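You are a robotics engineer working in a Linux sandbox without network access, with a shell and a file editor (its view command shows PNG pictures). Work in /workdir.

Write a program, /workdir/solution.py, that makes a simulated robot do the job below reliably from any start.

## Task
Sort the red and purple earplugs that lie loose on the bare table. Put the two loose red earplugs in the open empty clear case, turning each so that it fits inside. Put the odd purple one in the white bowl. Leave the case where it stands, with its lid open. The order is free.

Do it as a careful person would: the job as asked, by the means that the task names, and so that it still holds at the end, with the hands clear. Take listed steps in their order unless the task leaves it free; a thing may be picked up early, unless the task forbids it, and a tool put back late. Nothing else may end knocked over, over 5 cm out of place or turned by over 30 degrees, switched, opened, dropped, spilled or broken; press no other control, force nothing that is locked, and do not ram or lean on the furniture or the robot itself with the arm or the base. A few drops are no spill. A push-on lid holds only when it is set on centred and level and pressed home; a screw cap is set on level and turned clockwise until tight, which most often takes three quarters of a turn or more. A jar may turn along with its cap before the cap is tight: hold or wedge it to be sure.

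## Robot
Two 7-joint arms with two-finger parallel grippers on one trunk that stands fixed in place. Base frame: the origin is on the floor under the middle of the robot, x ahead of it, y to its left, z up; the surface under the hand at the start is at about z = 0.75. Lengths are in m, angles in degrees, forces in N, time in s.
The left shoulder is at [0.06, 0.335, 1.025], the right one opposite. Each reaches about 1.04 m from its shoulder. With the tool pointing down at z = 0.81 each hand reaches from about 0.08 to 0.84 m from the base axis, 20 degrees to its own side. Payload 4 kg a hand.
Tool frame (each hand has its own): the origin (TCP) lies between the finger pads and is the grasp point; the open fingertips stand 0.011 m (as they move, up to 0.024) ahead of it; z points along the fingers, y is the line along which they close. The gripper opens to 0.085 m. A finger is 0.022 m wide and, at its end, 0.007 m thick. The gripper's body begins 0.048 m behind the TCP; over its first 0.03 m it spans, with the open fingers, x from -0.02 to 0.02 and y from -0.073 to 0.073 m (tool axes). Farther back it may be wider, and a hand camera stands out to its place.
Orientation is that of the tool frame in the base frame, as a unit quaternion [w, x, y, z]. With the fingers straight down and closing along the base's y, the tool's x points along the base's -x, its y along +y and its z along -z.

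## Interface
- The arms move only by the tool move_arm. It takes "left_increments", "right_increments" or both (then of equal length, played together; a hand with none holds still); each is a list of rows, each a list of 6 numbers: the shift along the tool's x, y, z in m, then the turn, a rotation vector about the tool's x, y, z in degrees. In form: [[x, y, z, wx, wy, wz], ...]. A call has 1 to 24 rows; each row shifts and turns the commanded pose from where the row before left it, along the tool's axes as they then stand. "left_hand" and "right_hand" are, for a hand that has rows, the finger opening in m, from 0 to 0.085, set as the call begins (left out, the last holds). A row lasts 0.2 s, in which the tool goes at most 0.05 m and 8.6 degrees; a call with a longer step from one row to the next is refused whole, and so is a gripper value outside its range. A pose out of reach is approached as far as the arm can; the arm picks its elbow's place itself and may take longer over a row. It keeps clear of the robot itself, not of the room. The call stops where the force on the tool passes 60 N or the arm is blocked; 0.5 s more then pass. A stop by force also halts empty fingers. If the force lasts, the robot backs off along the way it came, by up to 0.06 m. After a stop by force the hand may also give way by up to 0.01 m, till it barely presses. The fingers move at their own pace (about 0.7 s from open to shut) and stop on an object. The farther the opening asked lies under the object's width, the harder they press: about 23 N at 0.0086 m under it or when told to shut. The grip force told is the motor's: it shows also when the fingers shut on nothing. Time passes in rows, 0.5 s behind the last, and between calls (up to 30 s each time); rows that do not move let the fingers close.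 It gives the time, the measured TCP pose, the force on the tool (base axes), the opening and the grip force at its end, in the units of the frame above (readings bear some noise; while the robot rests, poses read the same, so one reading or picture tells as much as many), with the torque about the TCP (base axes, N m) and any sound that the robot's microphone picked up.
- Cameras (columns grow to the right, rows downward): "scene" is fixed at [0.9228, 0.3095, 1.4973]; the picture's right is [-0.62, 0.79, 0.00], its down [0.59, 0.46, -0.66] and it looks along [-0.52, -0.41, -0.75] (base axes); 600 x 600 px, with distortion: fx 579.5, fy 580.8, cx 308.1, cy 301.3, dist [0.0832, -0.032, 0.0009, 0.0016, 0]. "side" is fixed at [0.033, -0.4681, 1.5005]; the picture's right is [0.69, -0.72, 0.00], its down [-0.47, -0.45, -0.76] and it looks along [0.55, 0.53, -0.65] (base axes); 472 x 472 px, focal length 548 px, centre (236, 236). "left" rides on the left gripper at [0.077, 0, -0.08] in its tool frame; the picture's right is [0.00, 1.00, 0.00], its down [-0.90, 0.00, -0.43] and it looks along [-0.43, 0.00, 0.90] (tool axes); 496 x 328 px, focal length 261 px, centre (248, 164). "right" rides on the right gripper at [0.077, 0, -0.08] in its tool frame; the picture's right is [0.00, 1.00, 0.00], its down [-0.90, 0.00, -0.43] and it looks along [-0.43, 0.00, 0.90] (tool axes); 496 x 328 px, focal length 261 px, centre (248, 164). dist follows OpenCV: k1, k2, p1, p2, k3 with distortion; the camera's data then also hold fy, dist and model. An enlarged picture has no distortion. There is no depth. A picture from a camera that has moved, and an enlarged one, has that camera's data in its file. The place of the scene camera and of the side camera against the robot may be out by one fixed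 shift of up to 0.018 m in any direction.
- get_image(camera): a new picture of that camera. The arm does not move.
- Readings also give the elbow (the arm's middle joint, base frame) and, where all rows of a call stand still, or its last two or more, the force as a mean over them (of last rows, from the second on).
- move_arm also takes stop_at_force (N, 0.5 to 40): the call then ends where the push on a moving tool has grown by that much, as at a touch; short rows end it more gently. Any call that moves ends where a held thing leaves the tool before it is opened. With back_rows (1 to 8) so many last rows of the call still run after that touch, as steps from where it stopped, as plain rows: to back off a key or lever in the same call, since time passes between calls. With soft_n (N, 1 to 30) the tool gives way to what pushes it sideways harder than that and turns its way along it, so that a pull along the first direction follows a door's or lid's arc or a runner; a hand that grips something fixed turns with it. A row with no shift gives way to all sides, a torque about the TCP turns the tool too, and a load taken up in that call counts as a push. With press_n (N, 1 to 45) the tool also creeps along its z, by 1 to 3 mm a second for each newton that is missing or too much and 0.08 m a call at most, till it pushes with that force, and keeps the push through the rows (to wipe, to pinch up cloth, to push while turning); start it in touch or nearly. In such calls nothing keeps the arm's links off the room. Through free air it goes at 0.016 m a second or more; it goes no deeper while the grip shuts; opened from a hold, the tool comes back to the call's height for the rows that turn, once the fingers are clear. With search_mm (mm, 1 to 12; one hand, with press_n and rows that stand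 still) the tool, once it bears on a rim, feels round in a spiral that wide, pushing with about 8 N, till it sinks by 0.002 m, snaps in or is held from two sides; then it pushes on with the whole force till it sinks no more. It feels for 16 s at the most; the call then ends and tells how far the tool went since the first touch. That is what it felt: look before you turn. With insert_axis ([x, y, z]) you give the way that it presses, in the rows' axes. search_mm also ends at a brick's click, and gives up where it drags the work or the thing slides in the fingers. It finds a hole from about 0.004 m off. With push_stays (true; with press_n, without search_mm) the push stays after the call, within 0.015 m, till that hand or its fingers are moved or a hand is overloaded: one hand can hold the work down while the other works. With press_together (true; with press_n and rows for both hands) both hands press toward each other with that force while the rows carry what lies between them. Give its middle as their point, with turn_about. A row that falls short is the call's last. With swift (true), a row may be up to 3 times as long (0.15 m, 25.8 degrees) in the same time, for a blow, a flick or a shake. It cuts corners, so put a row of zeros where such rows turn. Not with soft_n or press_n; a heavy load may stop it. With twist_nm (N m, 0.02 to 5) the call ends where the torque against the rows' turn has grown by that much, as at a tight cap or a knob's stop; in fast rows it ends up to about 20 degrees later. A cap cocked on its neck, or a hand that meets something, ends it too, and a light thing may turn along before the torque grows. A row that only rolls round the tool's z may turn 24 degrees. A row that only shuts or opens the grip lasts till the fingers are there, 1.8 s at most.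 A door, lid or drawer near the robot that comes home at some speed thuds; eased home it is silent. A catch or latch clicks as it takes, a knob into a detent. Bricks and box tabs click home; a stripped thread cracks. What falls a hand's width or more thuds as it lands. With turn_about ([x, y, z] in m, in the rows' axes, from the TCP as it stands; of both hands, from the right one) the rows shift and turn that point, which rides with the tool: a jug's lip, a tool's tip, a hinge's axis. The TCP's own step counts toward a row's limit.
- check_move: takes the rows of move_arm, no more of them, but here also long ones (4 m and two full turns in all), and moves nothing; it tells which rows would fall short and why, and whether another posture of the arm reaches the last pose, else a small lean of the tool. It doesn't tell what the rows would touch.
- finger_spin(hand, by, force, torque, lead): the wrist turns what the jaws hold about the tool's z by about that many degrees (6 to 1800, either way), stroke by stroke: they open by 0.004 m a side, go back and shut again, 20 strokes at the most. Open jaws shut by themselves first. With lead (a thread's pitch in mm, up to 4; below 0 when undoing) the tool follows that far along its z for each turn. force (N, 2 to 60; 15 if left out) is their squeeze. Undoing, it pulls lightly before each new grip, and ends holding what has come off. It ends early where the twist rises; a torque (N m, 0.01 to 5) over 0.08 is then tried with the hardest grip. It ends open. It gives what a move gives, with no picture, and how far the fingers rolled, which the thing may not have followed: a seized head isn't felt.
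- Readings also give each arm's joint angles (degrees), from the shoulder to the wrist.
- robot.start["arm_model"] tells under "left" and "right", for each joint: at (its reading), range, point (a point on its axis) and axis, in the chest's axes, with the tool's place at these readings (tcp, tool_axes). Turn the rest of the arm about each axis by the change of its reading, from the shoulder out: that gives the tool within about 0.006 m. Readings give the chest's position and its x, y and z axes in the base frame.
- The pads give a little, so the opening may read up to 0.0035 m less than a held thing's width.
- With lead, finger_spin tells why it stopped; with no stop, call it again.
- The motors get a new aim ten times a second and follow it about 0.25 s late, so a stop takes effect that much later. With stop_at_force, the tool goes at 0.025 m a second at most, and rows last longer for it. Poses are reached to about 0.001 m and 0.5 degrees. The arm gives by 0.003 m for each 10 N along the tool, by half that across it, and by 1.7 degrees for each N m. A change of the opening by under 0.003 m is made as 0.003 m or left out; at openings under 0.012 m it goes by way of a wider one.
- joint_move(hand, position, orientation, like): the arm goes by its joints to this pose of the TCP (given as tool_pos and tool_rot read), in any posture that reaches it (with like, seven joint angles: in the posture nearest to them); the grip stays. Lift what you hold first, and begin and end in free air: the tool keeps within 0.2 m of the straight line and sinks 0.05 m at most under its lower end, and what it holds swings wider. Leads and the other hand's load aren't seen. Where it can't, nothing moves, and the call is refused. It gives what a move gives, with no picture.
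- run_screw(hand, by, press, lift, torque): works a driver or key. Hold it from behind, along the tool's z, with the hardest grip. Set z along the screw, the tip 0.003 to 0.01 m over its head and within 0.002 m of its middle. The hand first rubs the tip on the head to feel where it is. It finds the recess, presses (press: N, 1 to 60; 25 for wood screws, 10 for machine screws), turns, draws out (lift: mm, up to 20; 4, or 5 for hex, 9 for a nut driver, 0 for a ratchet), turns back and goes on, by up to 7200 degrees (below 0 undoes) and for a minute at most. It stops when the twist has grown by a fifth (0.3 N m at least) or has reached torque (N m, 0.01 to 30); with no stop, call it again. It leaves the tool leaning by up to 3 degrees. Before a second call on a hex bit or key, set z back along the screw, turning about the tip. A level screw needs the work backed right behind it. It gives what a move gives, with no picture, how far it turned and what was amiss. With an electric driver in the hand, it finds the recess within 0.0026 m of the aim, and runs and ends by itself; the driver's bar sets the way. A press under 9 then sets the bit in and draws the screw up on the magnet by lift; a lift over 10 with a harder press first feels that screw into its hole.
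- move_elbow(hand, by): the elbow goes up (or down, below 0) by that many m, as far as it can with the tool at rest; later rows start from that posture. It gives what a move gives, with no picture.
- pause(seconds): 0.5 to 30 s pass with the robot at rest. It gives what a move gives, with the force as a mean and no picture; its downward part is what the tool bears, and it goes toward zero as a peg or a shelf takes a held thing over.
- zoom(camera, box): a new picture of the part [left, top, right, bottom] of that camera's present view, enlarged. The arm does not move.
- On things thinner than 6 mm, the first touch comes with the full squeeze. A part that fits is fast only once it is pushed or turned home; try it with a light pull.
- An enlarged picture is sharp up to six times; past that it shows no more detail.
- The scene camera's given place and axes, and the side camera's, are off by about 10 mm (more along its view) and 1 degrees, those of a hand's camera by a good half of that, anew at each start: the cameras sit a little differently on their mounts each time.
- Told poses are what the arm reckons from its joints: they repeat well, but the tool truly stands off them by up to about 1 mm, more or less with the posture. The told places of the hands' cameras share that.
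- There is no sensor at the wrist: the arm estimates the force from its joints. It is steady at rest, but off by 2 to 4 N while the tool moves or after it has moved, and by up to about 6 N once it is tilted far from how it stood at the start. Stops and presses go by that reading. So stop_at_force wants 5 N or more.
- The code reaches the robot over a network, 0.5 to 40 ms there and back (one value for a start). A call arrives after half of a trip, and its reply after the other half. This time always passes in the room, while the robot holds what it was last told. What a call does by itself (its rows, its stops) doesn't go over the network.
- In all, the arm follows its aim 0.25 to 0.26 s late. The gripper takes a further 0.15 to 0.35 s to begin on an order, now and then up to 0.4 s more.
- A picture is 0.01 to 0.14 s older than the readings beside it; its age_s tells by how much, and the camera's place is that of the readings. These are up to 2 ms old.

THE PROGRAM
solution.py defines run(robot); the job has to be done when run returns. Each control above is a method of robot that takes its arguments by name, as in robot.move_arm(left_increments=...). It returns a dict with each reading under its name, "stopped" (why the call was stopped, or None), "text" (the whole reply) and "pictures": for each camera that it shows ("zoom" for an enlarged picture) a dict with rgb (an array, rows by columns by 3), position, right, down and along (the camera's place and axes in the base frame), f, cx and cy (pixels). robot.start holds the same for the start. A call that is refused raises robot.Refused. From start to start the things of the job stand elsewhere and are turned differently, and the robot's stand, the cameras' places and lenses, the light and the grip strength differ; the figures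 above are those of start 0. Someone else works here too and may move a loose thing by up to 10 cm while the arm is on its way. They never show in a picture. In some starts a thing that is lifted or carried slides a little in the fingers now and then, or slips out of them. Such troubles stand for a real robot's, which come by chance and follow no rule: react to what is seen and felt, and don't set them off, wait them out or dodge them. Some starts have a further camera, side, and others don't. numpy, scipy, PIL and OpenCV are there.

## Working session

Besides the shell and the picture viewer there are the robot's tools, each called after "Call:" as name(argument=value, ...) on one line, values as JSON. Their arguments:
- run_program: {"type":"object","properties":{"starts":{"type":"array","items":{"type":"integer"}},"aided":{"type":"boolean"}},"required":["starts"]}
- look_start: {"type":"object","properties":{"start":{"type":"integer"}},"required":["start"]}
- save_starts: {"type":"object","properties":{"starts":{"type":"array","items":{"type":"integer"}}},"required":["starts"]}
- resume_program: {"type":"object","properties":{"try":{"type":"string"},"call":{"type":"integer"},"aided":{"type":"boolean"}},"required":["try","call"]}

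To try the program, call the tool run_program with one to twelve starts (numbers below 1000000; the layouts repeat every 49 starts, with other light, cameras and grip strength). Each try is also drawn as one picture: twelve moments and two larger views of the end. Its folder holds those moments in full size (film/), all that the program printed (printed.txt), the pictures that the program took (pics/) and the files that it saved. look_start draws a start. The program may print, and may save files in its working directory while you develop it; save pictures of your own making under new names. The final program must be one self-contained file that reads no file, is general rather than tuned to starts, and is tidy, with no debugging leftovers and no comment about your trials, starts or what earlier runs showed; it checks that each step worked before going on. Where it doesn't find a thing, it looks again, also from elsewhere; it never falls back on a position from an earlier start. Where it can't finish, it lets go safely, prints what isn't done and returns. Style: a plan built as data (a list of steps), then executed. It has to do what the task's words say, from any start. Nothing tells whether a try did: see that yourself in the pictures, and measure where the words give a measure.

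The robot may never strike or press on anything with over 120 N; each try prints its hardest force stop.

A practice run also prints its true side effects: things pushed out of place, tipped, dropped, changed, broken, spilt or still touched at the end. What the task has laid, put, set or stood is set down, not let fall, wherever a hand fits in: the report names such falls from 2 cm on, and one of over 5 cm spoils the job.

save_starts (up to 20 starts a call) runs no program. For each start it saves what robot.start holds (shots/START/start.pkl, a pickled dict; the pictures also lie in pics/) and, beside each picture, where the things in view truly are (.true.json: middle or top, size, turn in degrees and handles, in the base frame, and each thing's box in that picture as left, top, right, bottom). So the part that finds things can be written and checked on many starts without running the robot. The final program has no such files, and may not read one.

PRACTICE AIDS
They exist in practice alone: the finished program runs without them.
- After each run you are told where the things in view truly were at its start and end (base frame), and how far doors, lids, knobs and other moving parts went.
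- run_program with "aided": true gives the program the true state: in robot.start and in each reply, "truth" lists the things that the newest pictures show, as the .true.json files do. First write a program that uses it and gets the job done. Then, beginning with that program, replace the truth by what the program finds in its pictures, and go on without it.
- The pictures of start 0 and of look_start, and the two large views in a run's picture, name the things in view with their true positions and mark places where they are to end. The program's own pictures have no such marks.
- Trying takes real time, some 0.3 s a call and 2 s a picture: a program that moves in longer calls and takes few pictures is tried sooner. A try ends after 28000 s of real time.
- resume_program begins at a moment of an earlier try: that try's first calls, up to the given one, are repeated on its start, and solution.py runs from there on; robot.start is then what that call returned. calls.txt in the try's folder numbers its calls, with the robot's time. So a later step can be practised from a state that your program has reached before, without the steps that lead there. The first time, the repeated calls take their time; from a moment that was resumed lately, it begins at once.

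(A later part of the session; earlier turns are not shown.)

Call:
run_program(starts=[60495,245027,38073,980001,1523,104,494956,157,735021,416,4915,211746])

```text
start 60495: the program ran to its end; ended at 272 s after 149 calls; force stops 0; side effects: none; picture: runs/018_start60495/film.png
truly, at the start (base frame, m): earplug middle [0.714, 0.046, 0.755], turned -9.0 degrees; spare case middle [0.74, 0.117, 0.755], turned 69.0 degrees; earplug middle [0.487, 0.178, 0.755], turned -106.0 degrees; earplug middle [0.536, 0.181, 0.755], turned -106.0 degrees; bowl middle [0.563, -0.147, 0.773], turned -81.0 degrees; case lid middle [0.695, -0.1, 0.784], turned to -0.0 degrees (shut 0.0, open 170.0); earplug middle [0.689, -0.102, 0.775], turned -79.0 degrees; case lid middle [0.694, -0.063, 0.784], turned to -0.0 degrees (shut 0.0, open 170.0); earplug middle [0.694, -0.07, 0.775], turned 3.0 degrees; earplug case middle [0.696, -0.1, 0.773], turned -172.0 degrees; earplug middle [0.702, -0.099, 0.775], turned 101.0 degrees; earplug middle [0.693, -0.056, 0.775], turned -177.0 degrees; earplug case middle [0.694, -0.063, 0.773], turned -90.0 degrees; case lid middle [0.695, -0.096, 0.766], turned to -0.0 degrees (shut 0.0, open 170.0); case lid middle [0.697, -0.137, 0.766], turned to -0.0 degrees (shut 0.0, open 170.0); earplug middle [0.691, -0.139, 0.758], turned -80.0 degrees
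truly, at the end (base frame, m): earplug middle [0.735, 0.112, 0.757], turned -19.0 degrees; spare case middle [0.74, 0.117, 0.755], turned 69.0 degrees; earplug middle [0.742, 0.123, 0.757], turned 159.0 degrees; earplug middle [0.563, -0.148, 0.762], turned 136.0 degrees; bowl middle [0.563, -0.147, 0.773], turned -81.0 degrees; knobbed jar middle [0.63, -0.4, 0.8], turned 180.0 degrees; spare zip bag middle [0.577, 0.603, 0.751]; sorting tray middle [0.58, 0.33, 0.761], turned -88.0 degrees
truly, parts that move: case lid turns from 0 (shut) to 170 (open) degrees: -0 at the start, -0 to -0 on the way, -0 at the end; case lid turns from 0 (shut) to 170 (open) degrees: -0 at the start, -0 to -0 on the way, -0 at the end; case lid turns from 0 (shut) to 170 (open) degrees: -0 at the start, -0 to -0 on the way, -0 at the end; case lid turns from 0 (shut) to 170 (open) degrees: -0 at the start, -0 to -0 on the way, -0 at the end; kitchen scale tare button slides from 0 (shut) to 2 (open) mm: -0 at the start, -0 to -0 on the way, -0 at the end; case lid turns from 0 (shut) to 170 (open) degrees: 145.3 at the start, 145.3 to 145.6 on the way, 145.6 at the end; case lid turns from 0 (shut) to 170 (open) degrees: -0 at the start, -0 to -0 on the way, -0 at the end; case lid turns from 0 (shut) to 170 (open) degrees: 145.3 at the start, 145.3 to 145.6 on the way, 145.6 at the end
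done: the purple earplug in the white bowl
done: the first red earplug in the case
done: the second red earplug in the case
done: the purple earplug still in the white bowl

start 245027: the program ran to its end; ended at 290 s after 153 calls; force stops 0; side effects: none; picture: runs/018_start245027/film.png
truly, at the start (base frame, m): earplug middle [0.483, -0.194, 0.755], turned -100.0 degrees; spare case middle [0.817, 0.027, 0.755], turned -117.0 degrees; earplug middle [0.6, 0.108, 0.755], turned 22.0 degrees; earplug middle [0.672, 0.082, 0.755], turned -167.0 degrees; bowl middle [0.478, -0.017, 0.773], turned -65.0 degrees; case lid middle [0.694, -0.163, 0.784], turned to -0.0 degrees (shut 0.0, open 170.0); case lid middle [0.695, -0.2, 0.784], turned to -0.0 degrees (shut 0.0, open 170.0); earplug middle [0.689, -0.202, 0.775], turned -79.0 degrees; earplug middle [0.694, -0.17, 0.775], turned 3.0 degrees; earplug middle [0.693, -0.156, 0.775], turned -177.0 degrees; earplug case middle [0.694, -0.163, 0.773], turned -90.0 degrees; earplug case middle [0.695, -0.2, 0.773], turned -172.0 degrees; earplug middle [0.702, -0.199, 0.775], turned 101.0 degrees; case lid middle [0.694, -0.159, 0.766], turned to -0.0 degrees (shut 0.0, open 170.0); case lid middle [0.695, -0.196, 0.766], turned to -0.0 degrees (shut 0.0, open 170.0); earplug middle [0.686, -0.161, 0.758], turned -81.0 degrees
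truly, at the end (base frame, m): earplug middle [0.825, 0.024, 0.757], turned -112.0 degrees; spare case middle [0.816, 0.026, 0.755], turned -117.0 degrees; earplug middle [0.809, 0.026, 0.757], turned 60.0 degrees; earplug middle [0.48, -0.018, 0.762], turned 140.0 degrees; bowl middle [0.478, -0.017, 0.773], turned -65.0 degrees; spare zip bag middle [0.577, 0.503, 0.751]; knobbed jar middle [0.63, -0.5, 0.8], turned 180.0 degrees; sorting tray middle [0.58, 0.23, 0.761], turned -88.0 degrees; kitchen scale tare button middle [0.729, 0.445, 0.769], slid to -0.0 (shut 0.0, open 0.002)
truly, parts that move: case lid turns from 0 (shut) to 170 (open) degrees: -0 at the start, -0 to -0 on the way, -0 at the end; case lid turns from 0 (shut) to 170 (open) degrees: -0 at the start, -0 to -0 on the way, -0 at the end; case lid turns from 0 (shut) to 170 (open) degrees: -0 at the start, -0 to -0 on the way, -0 at the end; case lid turns from 0 (shut) to 170 (open) degrees: -0 at the start, -0 to -0 on the way, -0 at the end; kitchen scale tare button slides from 0 (shut) to 2 (open) mm: -0 at the start, -0 to -0 on the way, -0 at the end; case lid turns from 0 (shut) to 170 (open) degrees: 145.3 at the start, 145.3 to 145.4 on the way, 145.4 at the end; case lid turns from 0 (shut) to 170 (open) degrees: 145.3 at the start, -0 to 145.3 on the way, 145.3 at the end; case lid turns from 0 (shut) to 170 (open) degrees: -0 at the start, -0 to -0 on the way, -0 at the end
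done: the purple earplug in the white bowl
done: the first red earplug in the case
done: the second red earplug in the case
done: the purple earplug still in the white bowl

start 38073: the program ran to its end; ended at 220 s after 121 calls; force stops 0; side effects: none; picture: runs/018_start38073/film.png
truly, at the start (base frame, m): earplug middle [0.573, -0.156, 0.755], turned 115.0 degrees; spare case middle [0.52, 0.042, 0.755], turned 85.0 degrees; earplug middle [0.513, 0.122, 0.755], turned 89.0 degrees; earplug middle [0.682, 0.185, 0.755], turned -112.0 degrees; bowl middle [0.534, -0.295, 0.773], turned 109.0 degrees; sorting tray middle [0.58, 0.28, 0.761], turned -88.0 degrees; jar lid middle [0.63, -0.45, 0.859], turned 180.0 degrees; case lid middle [0.484, 0.045, 0.767], turned to 145.3 degrees (shut 0.0, open 170.0); knobbed jar middle [0.63, -0.45, 0.8], turned 180.0 degrees; case lid middle [0.695, -0.15, 0.784], turned to -0.0 degrees (shut 0.0, open 170.0); earplug middle [0.689, -0.152, 0.775], turned -79.0 degrees; case lid middle [0.697, -0.187, 0.766], turned to -0.0 degrees (shut 0.0, open 170.0); earplug middle [0.691, -0.189, 0.758], turned -80.0 degrees; earplug case middle [0.695, -0.15, 0.773], turned -172.0 degrees; earplug middle [0.702, -0.149, 0.775], turned 101.0 degrees; earplug case middle [0.697, -0.188, 0.756], turned -173.0 degrees
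truly, at the end (base frame, m): earplug middle [0.523, 0.049, 0.757], turned 174.0 degrees; spare case middle [0.52, 0.042, 0.755], turned 85.0 degrees; earplug middle [0.518, 0.038, 0.758], turned -8.0 degrees; earplug middle [0.535, -0.296, 0.762], turned 127.0 degrees; bowl middle [0.534, -0.295, 0.773], turned 109.0 degrees; jar lid middle [0.63, -0.45, 0.859], turned 180.0 degrees; spare zip bag middle [0.577, 0.553, 0.751]; knobbed jar middle [0.63, -0.45, 0.8], turned 180.0 degrees; sorting tray middle [0.58, 0.28, 0.761], turned -88.0 degrees
truly, parts that move: case lid turns from 0 (shut) to 170 (open) degrees: 145.3 at the start, 145.3 to 145.3 on the way, 145.3 at the end; case lid turns from 0 (shut) to 170 (open) degrees: -0 at the start, -0 to -0 on the way, -0 at the end; case lid turns from 0 (shut) to 170 (open) degrees: -0 at the start, -0 to -0 on the way, -0 at the end; case lid turns from 0 (shut) to 170 (open) degrees: -0 at the start, -0 to -0 on the way, -0 at the end; kitchen scale tare button slides from 0 (shut) to 2 (open) mm: -0 at the start, -0 to -0 on the way, -0 at the end; case lid turns from 0 (shut) to 170 (open) degrees: 145.3 at the start, 145.3 to 145.3 on the way, 145.3 at the end; case lid turns from 0 (shut) to 170 (open) degrees: -0 at the start, -0 to -0 on the way, -0 at the end; case lid turns from 0 (shut) to 170 (open) degrees: -0 at the start, -0 to -0 on the way, -0 at the end
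done: the purple earplug in the white bowl
done: the first red earplug in the case
done: the second red earplug in the case
done: the purple earplug still in the white bowl

start 980001: the program ran to its end; ended at 216 s after 118 calls; force stops 0; side effects: none; picture: runs/018_start980001/film.png
truly, at the start (base frame, m): earplug middle [0.484, -0.015, 0.755], turned -128.0 degrees; spare case middle [0.799, 0.084, 0.755], turned 11.0 degrees; earplug middle [0.69, 0.376, 0.755], turned -70.0 degrees; earplug middle [0.686, 0.163, 0.755], turned 28.0 degrees; bowl middle [0.5, -0.172, 0.773], turned -48.0 degrees; sorting tray middle [0.58, 0.33, 0.761], turned -88.0 degrees; earplug middle [0.764, 0.295, 0.76]; earplug middle [0.755, 0.341, 0.76]; case lid middle [0.695, -0.1, 0.784], turned to -0.0 degrees (shut 0.0, open 170.0); earplug middle [0.689, -0.102, 0.775], turned -79.0 degrees; sorting tray middle [0.78, 0.33, 0.761], turned -93.0 degrees; case lid middle [0.694, -0.063, 0.784], turned to -0.0 degrees (shut 0.0, open 170.0); jar lid middle [0.63, -0.4, 0.859], turned 180.0 degrees; earplug middle [0.766, 0.386, 0.76]; earplug middle [0.694, -0.07, 0.775], turned 3.0 degrees; earplug case middle [0.696, -0.1, 0.773], turned -172.0 degrees
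truly, at the end (base frame, m): earplug middle [0.8, 0.081, 0.757], turned 100.0 degrees; spare case middle [0.799, 0.084, 0.755], turned 11.0 degrees; earplug middle [0.789, 0.083, 0.757], turned -81.0 degrees; earplug middle [0.499, -0.172, 0.762], turned -49.0 degrees; bowl middle [0.5, -0.172, 0.773], turned -48.0 degrees; jar lid middle [0.63, -0.4, 0.859], turned 180.0 degrees; knobbed jar middle [0.63, -0.4, 0.8], turned 180.0 degrees; spare zip bag middle [0.577, 0.603, 0.751]; sorting tray middle [0.58, 0.33, 0.761], turned -88.0 degrees; kitchen scale tare button middle [0.729, 0.545, 0.769], slid to -0.0 (shut 0.0, open 0.002)
truly, parts that move: case lid turns from 0 (shut) to 170 (open) degrees: -0 at the start, -0 to -0 on the way, -0 at the end; case lid turns from 0 (shut) to 170 (open) degrees: -0 at the start, -0 to -0 on the way, -0 at the end; kitchen scale tare button slides from 0 (shut) to 2 (open) mm: -0 at the start, -0 to -0 on the way, -0 at the end; case lid turns from 0 (shut) to 170 (open) degrees: 145.3 at the start, 145.3 to 145.4 on the way, 145.4 at the end; case lid turns from 0 (shut) to 170 (open) degrees: -0 at the start, -0 to -0 on the way, -0 at the end; case lid turns from 0 (shut) to 170 (open) degrees: -0 at the start, -0 to -0 on the way, -0 at the end; case lid turns from 0 (shut) to 170 (open) degrees: 145.3 at the start, 145.3 to 145.3 on the way, 145.3 at the end; case lid turns from 0 (shut) to 170 (open) degrees: -0 at the start, -0 to -0 on the way, -0 at the end
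done: the purple earplug in the white bowl
done: the first red earplug in the case
done: the second red earplug in the case
done: the purple earplug still in the white bowl

start 1523: the program ran to its end; ended at 246 s after 138 calls; force stops 0; side effects: none; picture: runs/018_start1523/film.png
truly, at the start (base frame, m): earplug middle [0.715, 0.013, 0.755], turned 48.0 degrees; spare case middle [0.796, -0.017, 0.755], turned -34.0 degrees; earplug middle [0.758, 0.1, 0.755], turned 84.0 degrees; earplug middle [0.622, 0.116, 0.755], turned -158.0 degrees; bowl middle [0.546, -0.246, 0.773], turned 0.0 degrees; sorting tray middle [0.58, 0.23, 0.761], turned -88.0 degrees; case lid middle [0.695, -0.2, 0.784], turned to -0.0 degrees (shut 0.0, open 170.0); case lid middle [0.694, -0.163, 0.784], turned to -0.0 degrees (shut 0.0, open 170.0); earplug middle [0.689, -0.202, 0.775], turned -79.0 degrees; earplug middle [0.694, -0.17, 0.775], turned 3.0 degrees; earplug middle [0.693, -0.156, 0.775], turned -177.0 degrees; earplug case middle [0.695, -0.2, 0.773], turned -172.0 degrees; earplug middle [0.702, -0.199, 0.775], turned 101.0 degrees; earplug case middle [0.694, -0.163, 0.773], turned -90.0 degrees; case lid middle [0.695, -0.196, 0.766], turned to -0.0 degrees (shut 0.0, open 170.0); case lid middle [0.697, -0.237, 0.766], turned to -0.0 degrees (shut 0.0, open 170.0)
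truly, at the end (base frame, m): earplug middle [0.801, -0.024, 0.757], turned 50.0 degrees; spare case middle [0.796, -0.017, 0.755], turned -34.0 degrees; earplug middle [0.79, -0.014, 0.757], turned 51.0 degrees; earplug middle [0.549, -0.247, 0.762], turned -170.0 degrees; bowl middle [0.546, -0.246, 0.773], turned 0.0 degrees; spare zip bag middle [0.577, 0.503, 0.751]; sorting tray middle [0.58, 0.23, 0.761], turned -88.0 degrees; kitchen scale tare button middle [0.729, 0.445, 0.769], slid to -0.0 (shut 0.0, open 0.002)
truly, parts that move: case lid turns from 0 (shut) to 170 (open) degrees: -0 at the start, -0 to -0 on the way, -0 at the end; case lid turns from 0 (shut) to 170 (open) degrees: -0 at the start, -0 to -0 on the way, -0 at the end; case lid turns from 0 (shut) to 170 (open) degrees: -0 at the start, -0 to -0 on the way, -0 at the end; case lid turns from 0 (shut) to 170 (open) degrees: -0 at the start, -0 to -0 on the way, -0 at the end; kitchen scale tare button slides from 0 (shut) to 2 (open) mm: -0 at the start, -0 to -0 on the way, -0 at the end; case lid turns from 0 (shut) to 170 (open) degrees: 145.3 at the start, 145.3 to 145.3 on the way, 145.3 at the end; case lid turns from 0 (shut) to 170 (open) degrees: 145.3 at the start, 145.3 to 145.3 on the way, 145.3 at the end; case lid turns from 0 (shut) to 170 (open) degrees: -0 at the start, -0 to -0 on the way, -0 at the end
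done: the purple earplug in the white bowl
done: the first red earplug in the case
done: the second red earplug in the case
done: the purple earplug still in the white bowl

start 104: the program ran to its end; ended at 250 s after 140 calls; force stops 0; side effects: none; picture: runs/018_start104/film.png
truly, at the start (base frame, m): earplug middle [0.586, -0.007, 0.755], turned -4.0 degrees; spare case middle [0.772, 0.133, 0.755], turned 109.0 degrees; earplug middle [0.481, 0.325, 0.755], turned -104.0 degrees; earplug middle [0.685, 0.162, 0.755], turned 101.0 degrees; bowl middle [0.493, 0.017, 0.773], turned -3.0 degrees; sorting tray middle [0.58, 0.33, 0.761], turned -88.0 degrees; case lid middle [0.694, -0.063, 0.784], turned to -0.0 degrees (shut 0.0, open 170.0); case lid middle [0.695, -0.1, 0.784], turned to -0.0 degrees (shut 0.0, open 170.0); earplug middle [0.689, -0.102, 0.775], turned -79.0 degrees; earplug middle [0.694, -0.07, 0.775], turned 3.0 degrees; earplug middle [0.693, -0.056, 0.775], turned -177.0 degrees; earplug case middle [0.694, -0.063, 0.773], turned -90.0 degrees; earplug case middle [0.696, -0.1, 0.773], turned -172.0 degrees; earplug middle [0.702, -0.099, 0.775], turned 101.0 degrees; case lid middle [0.694, -0.059, 0.766], turned to -0.0 degrees (shut 0.0, open 170.0); case lid middle [0.695, -0.096, 0.766], turned to -0.0 degrees (shut 0.0, open 170.0)
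truly, at the end (base frame, m): earplug middle [0.767, 0.141, 0.757], turned 19.0 degrees; spare case middle [0.772, 0.133, 0.755], turned 109.0 degrees; earplug middle [0.774, 0.132, 0.757], turned -166.0 degrees; earplug middle [0.495, 0.016, 0.762], turned 143.0 degrees; bowl middle [0.493, 0.017, 0.773], turned -3.0 degrees; jar lid middle [0.63, -0.4, 0.859], turned 180.0 degrees; knobbed jar middle [0.63, -0.4, 0.8], turned 180.0 degrees; spare zip bag middle [0.577, 0.603, 0.751]; sorting tray middle [0.58, 0.33, 0.761], turned -88.0 degrees
truly, parts that move: case lid turns from 0 (shut) to 170 (open) degrees: -0 at the start, -0 to -0 on the way, -0 at the end; case lid turns from 0 (shut) to 170 (open) degrees: -0 at the start, -0 to -0 on the way, -0 at the end; case lid turns from 0 (shut) to 170 (open) degrees: -0 at the start, -0 to -0 on the way, -0 at the end; case lid turns from 0 (shut) to 170 (open) degrees: -0 at the start, -0 to -0 on the way, -0 at the end; case lid turns from 0 (shut) to 170 (open) degrees: 145.3 at the start, 145.3 to 145.3 on the way, 145.3 at the end; case lid turns from 0 (shut) to 170 (open) degrees: -0 at the start, -0 to -0 on the way, -0 at the end; case lid turns from 0 (shut) to 170 (open) degrees: 145.3 at the start, 145.3 to 145.3 on the way, 145.3 at the end; case lid turns from 0 (shut) to 170 (open) degrees: -0 at the start, -0 to -0 on the way, -0 at the end
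the second red earplug in the case: the left hand was stopped: stopped in row 4 (left hand): the held thing left the tool; the commanded pose is now the measured one
done: the purple earplug in the white bowl
done: the first red earplug in the case
done: the second red earplug in the case
done: the purple earplug still in the white bowl

start 494956: the program ran to its end; ended at 320 s after 176 calls; force stops 0; side effects: none; picture: runs/018_start494956/film.png
truly, at the start (base frame, m): earplug middle [0.804, -0.044, 0.755], turned 78.0 degrees; spare case middle [0.676, -0.046, 0.755], turned -110.0 degrees; earplug middle [0.845, 0.165, 0.755], turned -143.0 degrees; earplug middle [0.538, 0.353, 0.755], turned 170.0 degrees; bowl middle [0.562, -0.083, 0.773], turned 115.0 degrees; sorting tray middle [0.63, 0.28, 0.761], turned -88.0 degrees
truly, at the end (base frame, m): earplug middle [0.675, -0.052, 0.757], turned -20.0 degrees; spare case middle [0.676, -0.046, 0.755], turned -110.0 degrees; earplug middle [0.678, -0.039, 0.757], turned 160.0 degrees; earplug middle [0.563, -0.083, 0.762], turned 140.0 degrees; bowl middle [0.562, -0.083, 0.773], turned 115.0 degrees; jar lid middle [0.68, -0.45, 0.859], turned 180.0 degrees; spare zip bag middle [0.627, 0.553, 0.751]; knobbed jar middle [0.68, -0.45, 0.8], turned 180.0 degrees; sorting tray middle [0.63, 0.28, 0.761], turned -88.0 degrees
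truly, parts that move: case lid turns from 0 (shut) to 170 (open) degrees: 145.3 at the start, 145.3 to 145.3 on the way, 145.3 at the end; case lid turns from 0 (shut) to 170 (open) degrees: -0 at the start, -0 to -0 on the way, -0 at the end; case lid turns from 0 (shut) to 170 (open) degrees: -0 at the start, -0 to -0 on the way, -0 at the end; case lid turns from 0 (shut) to 170 (open) degrees: -0 at the start, -0 to -0 on the way, -0 at the end; case lid turns from 0 (shut) to 170 (open) degrees: -0 at the start, -0 to -0 on the way, -0 at the end; case lid turns from 0 (shut) to 170 (open) degrees: -0 at the start, -0 to -0 on the way, -0 at the end; case lid turns from 0 (shut) to 170 (open) degrees: -0 at the start, -0 to -0 on the way, -0 at the end; case lid turns from 0 (shut) to 170 (open) degrees: -0 at the start, -0 to -0 on the way, -0 at the end
the second red earplug in the case: the left hand was stopped: stopped in row 4 (left hand): the held thing left the tool; the commanded pose is now the measured one
done: the purple earplug in the white bowl
done: the first red earplug in the case
done: the second red earplug in the case
done: the purple earplug still in the white bowl

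start 157: the program ran to its end; ended at 250 s after 139 calls; force stops 0; side effects: none; picture: runs/018_start157/film.png
truly, at the start (base frame, m): earplug middle [0.853, -0.153, 0.755], turned -112.0 degrees; spare case middle [0.719, 0.028, 0.755], turned -75.0 degrees; earplug middle [0.795, 0.162, 0.755], turned 76.0 degrees; earplug middle [0.629, 0.141, 0.755], turned -120.0 degrees; bowl middle [0.522, 0.061, 0.773], turned 18.0 degrees; sorting tray middle [0.63, 0.28, 0.761], turned -88.0 degrees; jar lid middle [0.68, -0.45, 0.859], turned 180.0 degrees
truly, at the end (base frame, m): earplug middle [0.722, 0.021, 0.757], turned -163.0 degrees; spare case middle [0.719, 0.028, 0.755], turned -75.0 degrees; earplug middle [0.715, 0.034, 0.757], turned 18.0 degrees; earplug middle [0.523, 0.063, 0.762], turned 148.0 degrees; bowl middle [0.522, 0.061, 0.773], turned 18.0 degrees; jar lid middle [0.68, -0.45, 0.859], turned 180.0 degrees; spare zip bag middle [0.627, 0.553, 0.751]; knobbed jar middle [0.68, -0.45, 0.8], turned 180.0 degrees; sorting tray middle [0.63, 0.28, 0.761], turned -88.0 degrees
truly, parts that move: case lid turns from 0 (shut) to 170 (open) degrees: 145.3 at the start, 145.3 to 145.3 on the way, 145.3 at the end; case lid turns from 0 (shut) to 170 (open) degrees: -0 at the start, -0 to -0 on the way, -0 at the end; case lid turns from 0 (shut) to 170 (open) degrees: -0 at the start, -0 to -0 on the way, -0 at the end; case lid turns from 0 (shut) to 170 (open) degrees: 145.3 at the start, 145.3 to 145.3 on the way, 145.3 at the end; case lid turns from 0 (shut) to 170 (open) degrees: -0 at the start, -0 to -0 on the way, -0 at the end; case lid turns from 0 (shut) to 170 (open) degrees: -0 at the start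, -0 to -0 on the way, -0 at the end; case lid turns from 0 (shut) to 170 (open) degrees: -0 at the start, -0 to -0 on the way, -0 at the end; case lid turns from 0 (shut) to 170 (open) degrees: -0 at the start, -0 to -0 on the way, -0 at the end
done: the purple earplug in the white bowl
done: the first red earplug in the case
done: the second red earplug in the case
done: the purple earplug still in the white bowl

start 735021: the program ran to its end; ended at 253 s after 136 calls; force stops 0; side effects: none; picture: runs/018_start735021/film.png
truly, at the start (base frame, m): earplug middle [0.875, 0.006, 0.755], turned -109.0 degrees; spare case middle [0.689, -0.043, 0.755], turned 41.0 degrees; earplug middle [0.667, 0.351, 0.755], turned -75.0 degrees; earplug middle [0.676, 0.262, 0.755], turned -21.0 degrees; bowl middle [0.509, -0.264, 0.773], turned 116.0 degrees; sorting tray middle [0.58, 0.28, 0.761], turned -88.0 degrees; case lid middle [0.696, -0.15, 0.784], turned to -0.0 degrees (shut 0.0, open 170.0); case lid middle [0.694, -0.113, 0.784], turned to -0.0 degrees (shut 0.0, open 170.0); earplug middle [0.689, -0.152, 0.775], turned -79.0 degrees; earplug middle [0.694, -0.119, 0.775], turned 3.0 degrees; earplug middle [0.693, -0.106, 0.775], turned -177.0 degrees; earplug case middle [0.696, -0.15, 0.773], turned -172.0 degrees; earplug case middle [0.694, -0.113, 0.773], turned -90.0 degrees; earplug middle [0.702, -0.148, 0.775], turned 101.0 degrees; case lid middle [0.695, -0.146, 0.766], turned to -0.0 degrees (shut 0.0, open 170.0); case lid middle [0.694, -0.109, 0.766], turned to -0.0 degrees (shut 0.0, open 170.0)
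truly, at the end (base frame, m): earplug middle [0.693, -0.037, 0.757], turned 131.0 degrees; spare case middle [0.689, -0.043, 0.755], turned 41.0 degrees; earplug middle [0.682, -0.045, 0.757], turned -50.0 degrees; earplug middle [0.509, -0.262, 0.762], turned -52.0 degrees; bowl middle [0.509, -0.264, 0.773], turned 116.0 degrees; jar lid middle [0.63, -0.45, 0.859], turned 180.0 degrees; spare zip bag middle [0.577, 0.553, 0.751]; knobbed jar middle [0.63, -0.45, 0.8], turned 180.0 degrees; sorting tray middle [0.58, 0.28, 0.761], turned -88.0 degrees
truly, parts that move: case lid turns from 0 (shut) to 170 (open) degrees: -0 at the start, -0 to -0 on the way, -0 at the end; case lid turns from 0 (shut) to 170 (open) degrees: -0 at the start, -0 to -0 on the way, -0 at the end; case lid turns from 0 (shut) to 170 (open) degrees: -0 at the start, -0 to -0 on the way, -0 at the end; case lid turns from 0 (shut) to 170 (open) degrees: -0 at the start, -0 to -0 on the way, -0 at the end; kitchen scale tare button slides from 0 (shut) to 2 (open) mm: -0 at the start, -0 to -0 on the way, -0 at the end; case lid turns from 0 (shut) to 170 (open) degrees: 145.3 at the start, 145.3 to 145.3 on the way, 145.3 at the end; case lid turns from 0 (shut) to 170 (open) degrees: -0 at the start, -0 to -0 on the way, -0 at the end; case lid turns from 0 (shut) to 170 (open) degrees: 145.3 at the start, 145.3 to 145.4 on the way, 145.4 at the end
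done: the purple earplug in the white bowl
done: the first red earplug in the case
done: the second red earplug in the case
done: the purple earplug still in the white bowl

start 416: the program ran to its end; ended at 267 s after 143 calls; force stops 0; side effects: none; picture: runs/018_start416/film.png
truly, at the start (base frame, m): earplug middle [0.58, -0.14, 0.755], turned -67.0 degrees; spare case middle [0.671, 0.075, 0.755], turned -94.0 degrees; earplug middle [0.878, 0.12, 0.755], turned 75.0 degrees; earplug middle [0.596, 0.167, 0.755], turned -33.0 degrees; bowl middle [0.488, -0.265, 0.773], turned 13.0 degrees; case lid middle [0.696, -0.15, 0.784], turned to -0.0 degrees (shut 0.0, open 170.0); earplug middle [0.689, -0.152, 0.775], turned -79.0 degrees; case lid middle [0.694, -0.113, 0.784], turned to -0.0 degrees (shut 0.0, open 170.0); earplug case middle [0.696, -0.15, 0.773], turned -172.0 degrees; earplug middle [0.702, -0.148, 0.775], turned 101.0 degrees; earplug middle [0.694, -0.119, 0.775], turned 3.0 degrees; case lid middle [0.697, -0.187, 0.766], turned to -0.0 degrees (shut 0.0, open 170.0); earplug middle [0.691, -0.189, 0.758], turned -80.0 degrees; case lid middle [0.695, -0.146, 0.766], turned to -0.0 degrees (shut 0.0, open 170.0); earplug middle [0.693, -0.106, 0.775], turned -177.0 degrees; earplug case middle [0.694, -0.113, 0.773], turned -90.0 degrees
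truly, at the end (base frame, m): earplug middle [0.668, 0.082, 0.757], turned -4.0 degrees; spare case middle [0.671, 0.075, 0.755], turned -94.0 degrees; earplug middle [0.669, 0.067, 0.757], turned -5.0 degrees; earplug middle [0.486, -0.266, 0.762], turned -55.0 degrees; bowl middle [0.488, -0.265, 0.773], turned 13.0 degrees; jar lid middle [0.63, -0.45, 0.859], turned 180.0 degrees; spare zip bag middle [0.577, 0.553, 0.751]; knobbed jar middle [0.63, -0.45, 0.8], turned 180.0 degrees; sorting tray middle [0.58, 0.28, 0.761], turned -88.0 degrees; kitchen scale tare button middle [0.729, 0.495, 0.769], slid to -0.0 (shut 0.0, open 0.002)
truly, parts that move: case lid turns from 0 (shut) to 170 (open) degrees: -0 at the start, -0 to -0 on the way, -0 at the end; case lid turns from 0 (shut) to 170 (open) degrees: -0 at the start, -0 to -0 on the way, -0 at the end; case lid turns from 0 (shut) to 170 (open) degrees: -0 at the start, -0 to -0 on the way, -0 at the end; case lid turns from 0 (shut) to 170 (open) degrees: -0 at the start, -0 to -0 on the way, -0 at the end; kitchen scale tare button slides from 0 (shut) to 2 (open) mm: -0 at the start, -0 to -0 on the way, -0 at the end; case lid turns from 0 (shut) to 170 (open) degrees: 145.3 at the start, 145.3 to 145.3 on the way, 145.3 at the end; case lid turns from 0 (shut) to 170 (open) degrees: 145.3 at the start, 145.3 to 145.3 on the way, 145.3 at the end; case lid turns from 0 (shut) to 170 (open) degrees: -0 at the start, -0 to -0 on the way, -0 at the end
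done: the purple earplug in the white bowl
done: the first red earplug in the case
done: the second red earplug in the case
done: the purple earplug still in the white bowl

start 4915: the program ran to its end; ended at 202 s after 118 calls; force stops 0; side effects: none; picture: runs/018_start4915/film.png
truly, at the start (base frame, m): earplug middle [0.489, -0.006, 0.755], turned -98.0 degrees; spare case middle [0.72, 0.023, 0.755], turned -135.0 degrees; earplug middle [0.726, 0.176, 0.755], turned 0.0 degrees; earplug middle [0.479, 0.237, 0.755], turned -86.0 degrees; bowl middle [0.528, 0.108, 0.773], turned -124.0 degrees; case lid middle [0.694, -0.063, 0.784], turned to -0.0 degrees (shut 0.0, open 170.0); earplug middle [0.689, -0.102, 0.775], turned -79.0 degrees; case lid middle [0.695, -0.1, 0.784], turned to -0.0 degrees (shut 0.0, open 170.0); earplug middle [0.694, -0.069, 0.775], turned 3.0 degrees; earplug middle [0.693, -0.056, 0.775], turned -177.0 degrees; sorting tray middle [0.58, 0.33, 0.761], turned -88.0 degrees; earplug case middle [0.694, -0.063, 0.773], turned -90.0 degrees; earplug middle [0.686, -0.061, 0.758], turned -81.0 degrees; case lid middle [0.694, -0.059, 0.766], turned to -0.0 degrees (shut 0.0, open 170.0); earplug case middle [0.696, -0.1, 0.773], turned -172.0 degrees; earplug middle [0.702, -0.098, 0.775], turned 101.0 degrees
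truly, at the end (base frame, m): earplug middle [0.716, 0.015, 0.757], turned 136.0 degrees; spare case middle [0.72, 0.023, 0.755], turned -135.0 degrees; earplug middle [0.723, 0.029, 0.757], turned -44.0 degrees; earplug middle [0.526, 0.109, 0.762], turned -26.0 degrees; bowl middle [0.528, 0.108, 0.773], turned -124.0 degrees; jar lid middle [0.63, -0.4, 0.859], turned 180.0 degrees; knobbed jar middle [0.63, -0.4, 0.8], turned 180.0 degrees; spare zip bag middle [0.577, 0.603, 0.751]; sorting tray middle [0.58, 0.33, 0.761], turned -88.0 degrees
truly, parts that move: case lid turns from 0 (shut) to 170 (open) degrees: -0 at the start, -0 to -0 on the way, -0 at the end; case lid turns from 0 (shut) to 170 (open) degrees: -0 at the start, -0 to -0 on the way, -0 at the end; case lid turns from 0 (shut) to 170 (open) degrees: -0 at the start, -0 to -0 on the way, -0 at the end; case lid turns from 0 (shut) to 170 (open) degrees: -0 at the start, -0 to 145.3 on the way, 145.3 at the end; case lid turns from 0 (shut) to 170 (open) degrees: 145.3 at the start, 145.3 to 145.4 on the way, 145.4 at the end; case lid turns from 0 (shut) to 170 (open) degrees: -0 at the start, -0 to -0 on the way, -0 at the end; case lid turns from 0 (shut) to 170 (open) degrees: -0 at the start, -0 to -0 on the way, -0 at the end
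done: the purple earplug in the white bowl
done: the first red earplug in the case
done: the second red earplug in the case
done: the purple earplug still in the white bowl

start 211746: the program ran to its end; ended at 210 s after 117 calls; force stops 0; side effects: none; picture: runs/018_start211746/film.png
truly, at the start (base frame, m): earplug middle [0.861, -0.061, 0.755], turned -28.0 degrees; spare case middle [0.477, 0.059, 0.755], turned 162.0 degrees; earplug middle [0.509, 0.117, 0.755], turned 80.0 degrees; earplug middle [0.476, 0.189, 0.755], turned 165.0 degrees; bowl middle [0.477, -0.091, 0.773], turned 19.0 degrees; sorting tray middle [0.58, 0.28, 0.761], turned -88.0 degrees; case lid middle [0.466, 0.025, 0.767], turned to 145.3 degrees (shut 0.0, open 170.0); earplug middle [0.755, 0.291, 0.76]; earplug middle [0.764, 0.245, 0.76]; earplug middle [0.766, 0.336, 0.76]; sorting tray middle [0.78, 0.28, 0.761], turned -93.0 degrees; case lid middle [0.695, -0.15, 0.784], turned to -0.0 degrees (shut 0.0, open 170.0); case lid middle [0.694, -0.113, 0.784], turned to -0.0 degrees (shut 0.0, open 170.0); earplug middle [0.799, 0.274, 0.76]; earplug middle [0.689, -0.152, 0.775], turned -79.0 degrees; earplug middle [0.806, 0.231, 0.76]
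truly, at the end (base frame, m): earplug middle [0.469, 0.059, 0.757], turned 71.0 degrees; spare case middle [0.477, 0.059, 0.755], turned 162.0 degrees; earplug middle [0.481, 0.055, 0.757], turned 68.0 degrees; earplug middle [0.478, -0.092, 0.762], turned 134.0 degrees; bowl middle [0.477, -0.091, 0.773], turned 19.0 degrees; jar lid middle [0.63, -0.45, 0.859], turned 180.0 degrees; knobbed jar middle [0.63, -0.45, 0.8], turned 180.0 degrees; sorting tray middle [0.58, 0.28, 0.761], turned -88.0 degrees
truly, parts that move: case lid turns from 0 (shut) to 170 (open) degrees: 145.3 at the start, 145.3 to 145.4 on the way, 145.4 at the end; case lid turns from 0 (shut) to 170 (open) degrees: -0 at the start, -0 to -0 on the way, -0 at the end; case lid turns from 0 (shut) to 170 (open) degrees: -0 at the start, -0 to -0 on the way, -0 at the end; case lid turns from 0 (shut) to 170 (open) degrees: 145.3 at the start, 145.3 to 145.4 on the way, 145.4 at the end; case lid turns from 0 (shut) to 170 (open) degrees: -0 at the start, -0 to -0 on the way, -0 at the end; case lid turns from 0 (shut) to 170 (open) degrees: -0 at the start, -0 to -0 on the way, -0 at the end; case lid turns from 0 (shut) to 170 (open) degrees: -0 at the start, -0 to -0 on the way, -0 at the end; case lid turns from 0 (shut) to 170 (open) degrees: -0 at the start, -0 to -0 on the way, -0 at the end
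done: the purple earplug in the white bowl
done: the first red earplug in the case
done: the second red earplug in the case
done: the purple earplug still in the white bowl
```

```bash
cd /workdir; for s in 104 494956; do echo == $s; grep -B5 -A9 "PRINT the" runs/018_start$s/log.txt | sed -E 's/doubt [0-9.]+//g; s/earplug/p/g; s/stopped in row ([0-9]+).*/STOP row \1/; s/  +/ /g' | cut -c1-200; done; for d in runs/018_*; do echo $d $(grep -c "\] push" $d/log.txt) $(grep -B3 "\] push" $d/log.txt | grep -o "top \[.*" | tr '\n' ' ') "| all tops:" $(grep -A1 "\] case Case" $d/log.txt | grep -o "top \[.*" | tr '\n' ' '); done; python3 dev/t14.py '018_*' | grep -v "cal [lr]" | tr -s ' ' | tr -d '\n' | sed 's/runs/\nruns/g' | cut -c1-260
```

```text
== 104
[92 t166 c26] grip Grip(Pose([586.6 -6.8 751.7] yaw -4 lean [0. 0.]) open 0.022 held Plug(r [ 0. 0. -3.8] yaw 0 pitch 0 ) sq True cost 1.6) plug Plug(r [586.6 -6.8 755.5] yaw -4 pitch 0 )
[95 t170 c26] last look [0.032 0.074 0. ]
[97 t175 c26] at grip [-0.193 -0.046 0. ] None
[98 t177 c26] shut 0.007 0.0076 32.6
[99 t178 c26] STOPPED move_arm STOP row 4
[99 t178 c26] PRINT the second red p in the case: the left hand was stopped: STOP row 4
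[106 t187 c30] case Case([772.5 133.2] yaw -160.9 s 0.160) Case([772.2 133.4] yaw -160.7 s 0.162) [0.1, 0.12, 0.15, 0.29]
[106 t187 c30] plugs red [1.13 1.14] misfit 0.11 [Plug(r [774.2 132.5 758. ] yaw -166 pitch -3 )] top [1.6]
[106 t187 c31] slot -0.2466 [ -0.24 -10. ] -1.373
[108 t195 c31] found [Plug(r [584.1 -16.2 755.5] yaw -176 pitch 0 )]
[115 t204 c32] plugs red [1.16 1.15] misfit 0.14 [Plug(r [585.7 -15.5 756.6] yaw 3 pitch 0 )] top [-0.4]
[115 t204 c32] grip Grip(Pose([585.7 -15.5 751.7] yaw 3 lean [0. 0.]) open 0.022 held Plug(r [ 0. 0. -3.8] yaw 0 pitch 0 ) sq True cost 1.6) plug Plug(r [585.7 -15.5 755.5] yaw 3 pitch 0 )
[118 t209 c32] last look [-0.412 -0.077 0. ]
[120 t214 c32] at grip [-0.6 -1.42 -0.6 ] None
[121 t215 c32] shut 0.007 0.0088 7.8
== 494956
[114 t202 c29] grip Grip(Pose([848.1 167.8 755.6] yaw 30 lean [18. 10.]) open 0.023 held Plug(r [-3.8 0. -1.3] yaw -180 pitch -21 ) sq True cost 7.9) plug Plug(r [844.6 165.8 755.5] yaw -143 pitch 0 )
[117 t207 c29] last look [ 0.124 -0.203 0. ]
[119 t212 c29] at grip [-0.059 0.389 0.18 ] None
[120 t213 c29] shut 0.007 0.0082 18.6
[123 t216 c29] STOPPED move_arm STOP row 4
[123 t216 c29] PRINT the second red p in the case: the left hand was stopped: STOP row 4
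[132 t233 c33] case Case([676.1 -45.1] yaw -19.9 s 0.163) Case([675.8 -45.1] yaw -20.7 s 0.152) [0.07, 0.1, 0.15, 0.3]
[132 t233 c33] plugs red [1.16 1.17] misfit 0.13 [Plug(r [674.6 -51.6 758.1] yaw -19 pitch 0 )] top [1.1]
[132 t233 c34] slot 3.054 [-0.1 7. ] 0.7952
[138 t247 c34] leads {red: [[0.885 0.146 0.755]], purple: [[ 0.562 -0.083 0.756]], case: [[ 0.676 -0.045 0.761], [ 0.977 -0.365 0.761], [ 0.971 -0.242 0.761], [ 0.29 -0.051 0.761]], bowl: [[ 0.562 -0.
[140 t251 c34] found [Plug(r [867.1 136.3 755.5] yaw 143 pitch 0 )]
[147 t261 c36] plugs red [1.11 1.1 ] misfit 0.09 [Plug(r [865.8 137.2 755.2] yaw 142 pitch -1 )] top [-1.6]
[147 t261 c37] grip Grip(Pose([869.2 135.2 755.6] yaw -31 lean [ 18. -11.]) open 0.023 held Plug(r [-3.8 -0. -1.3] yaw -180 pitch -21 ) sq True cost 7.9) plug Plug(r [865.8 137.2 755.5] yaw 142 pitch 
[150 t268 c38] last look [ 0.294 -0.171 0. ]
[152 t273 c38] at grip [ 0.817 -0.587 -0.037] None
runs/018_start104 0 | all tops: top [1.2] top [1.7] top [1.6] top [1.2, 1.7]
runs/018_start1523 0 | all tops: top [-1.3] top [0.4] top [0.9, 1.5]
runs/018_start157 0 | all tops: top [-2.3] top [1.2] top [1.6, 1.5]
runs/018_start211746 0 | all tops: top [0.3] top [1.4] top [1.3, 1.1]
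runs/018_start245027 4 top [1.1, 8.4] top [1, 8.2] | all tops: top [-0.9] top [1] top [1.1, 8.4] top [1, 8.2] top [1, 0.5]
runs/018_start38073 0 | all tops: top [0.1] top [1.9] top [1.3, 1.9]
runs/018_start416 0 | all tops: top [-2.1] top [1.3] top [1.7, 1.8]
runs/018_start4915 0 | all tops: top [-1.3] top [1.1] top [2.3, 2.1]
runs/018_start494956 0 | all tops: top [-1] top [1.6] top [1.1] top [1.5, 1.5]
runs/018_start60495 4 top [8.7] top [7.7, 1.9] | all tops: top [0.7] top [8.7] top [1.8] top [7.7, 1.9] top [1.9, 1.3]
runs/018_start735021 0 | all tops: top [-2.4] top [1.3] top [1.4, 1.9]
runs/018_start980001 0 | all tops: top [-1.9] top [0.3] top [0.9, 0.7]

runs/018_start104  p(0.3,0.7) C(0.1,0.1|0.17,0.18) r(0.4,0.0) C(0.2,0.1|0.16,0.15) r(0.6,0.2) C(0.4,0.3|0.16,0.16) r(-0.3,-8.5) C(0.3,0.1|0.14,0.14)
runs/018_start157  p(0.7,-0.1)  C(0.5,-0.3|0.16,0.17) r(-0.1,-0.2) C(0.5,-0.2|0.15,0.16) r(0.4,0.3) C(0.3,-0.3|0.13,0.14)
runs/018_start416  p(0.3,-0.2) r(0.3,0.2) C(0.7,0.1|0.20,0.20) r(-41.7,139.7) C(0.4,0.1|0.20,0.19) r(0.3,0.0) C(0.4,0.2|0.17,0.16)
runs/018_start1523  p(0.3,-1.1)  C(-0.0,0.3|0.22,0.20) r(0.0,0.3) C(0.0,0.5|0.21,0.19) r(0.2,0.2) C(0.0,0.1|0.18,0.17)
runs/018_start4915  p(0.0,0.1) C(0.3,0.1|0.16,0.16) r(0.0,-0.1) C(0.4,0.1|0.14,0.15) r(0.4,-0.1) C(0.2,0.0|0.13,0.13)
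runs/018_start38073  p(0.2,-0.7) C(0.0,-0.2|0.15,0.16) r(-0.3,-0.3) C(0.1,-0.5|0.14,0.14) r(-0.2,-0.1) C(0.1,-0.2|0.14,0.14)
runs/018_start60495  p(0.5,-1.1) C(0.4,-0.7|0.16,0.17) r(0.4,-0.9) C(0.3,-0.8|0.15,0.16) C(0.2,-0.8|0.15,0.17) r(0.4,-0.9) C(0.3,-0.7|0.14,0.15) C(0.5,-0.8|0.14,0.15)
runs/018_start211746  p(0.7,0.1) C(1.1,0.0|0.18,0.16) r(0.9,0.0) C(0.9,0.1|0.16,0.14) r(0.6,0.3) C(1.1,0.1|0.15,0.13)
runs/018_start245027  p(-0.4,-0.4) C(0.0,-0.1|0.20,0.19) r(0.0,-0.5) C(-0.0,-0.2|0.18,0.17) r(-0.4,-0.3) C(-0.1,-0.2|0.14,0.11) C(-1.0,-1.1|0.13,0.13) C(-1.2,-1.4|0.17,0.16)
runs/018_start494956  p(-0.2,0.6)  C(0.0,1.2|0.20,0.19) r(-0.4,1.4) C(-0.0,1.1|0.19,0.18) r(-0.4,0.8) C(-0.0,0.9|0.16,0.15) r(20.8,-27.8) C(0.1,1.1|0.16,0.15)
runs/018_start735021  p(0.4,0.3) C(0.6,0.5|0.14,0.14) r(0.1,0.4) C(0.8,0.7|0.12,0.13)  r(-0.4,-0.6) C(0.7,0.5|0.12,0.12)
runs/018_start980001  p(0.4,-0.2) C(0.4,-0.2|0.18,0.17) r(0.1,-0.6) C(0.3,-0.1|0.17,0.16) r(1.1,-0.6) C(0.4,-0.2|0.16,0.14)
```

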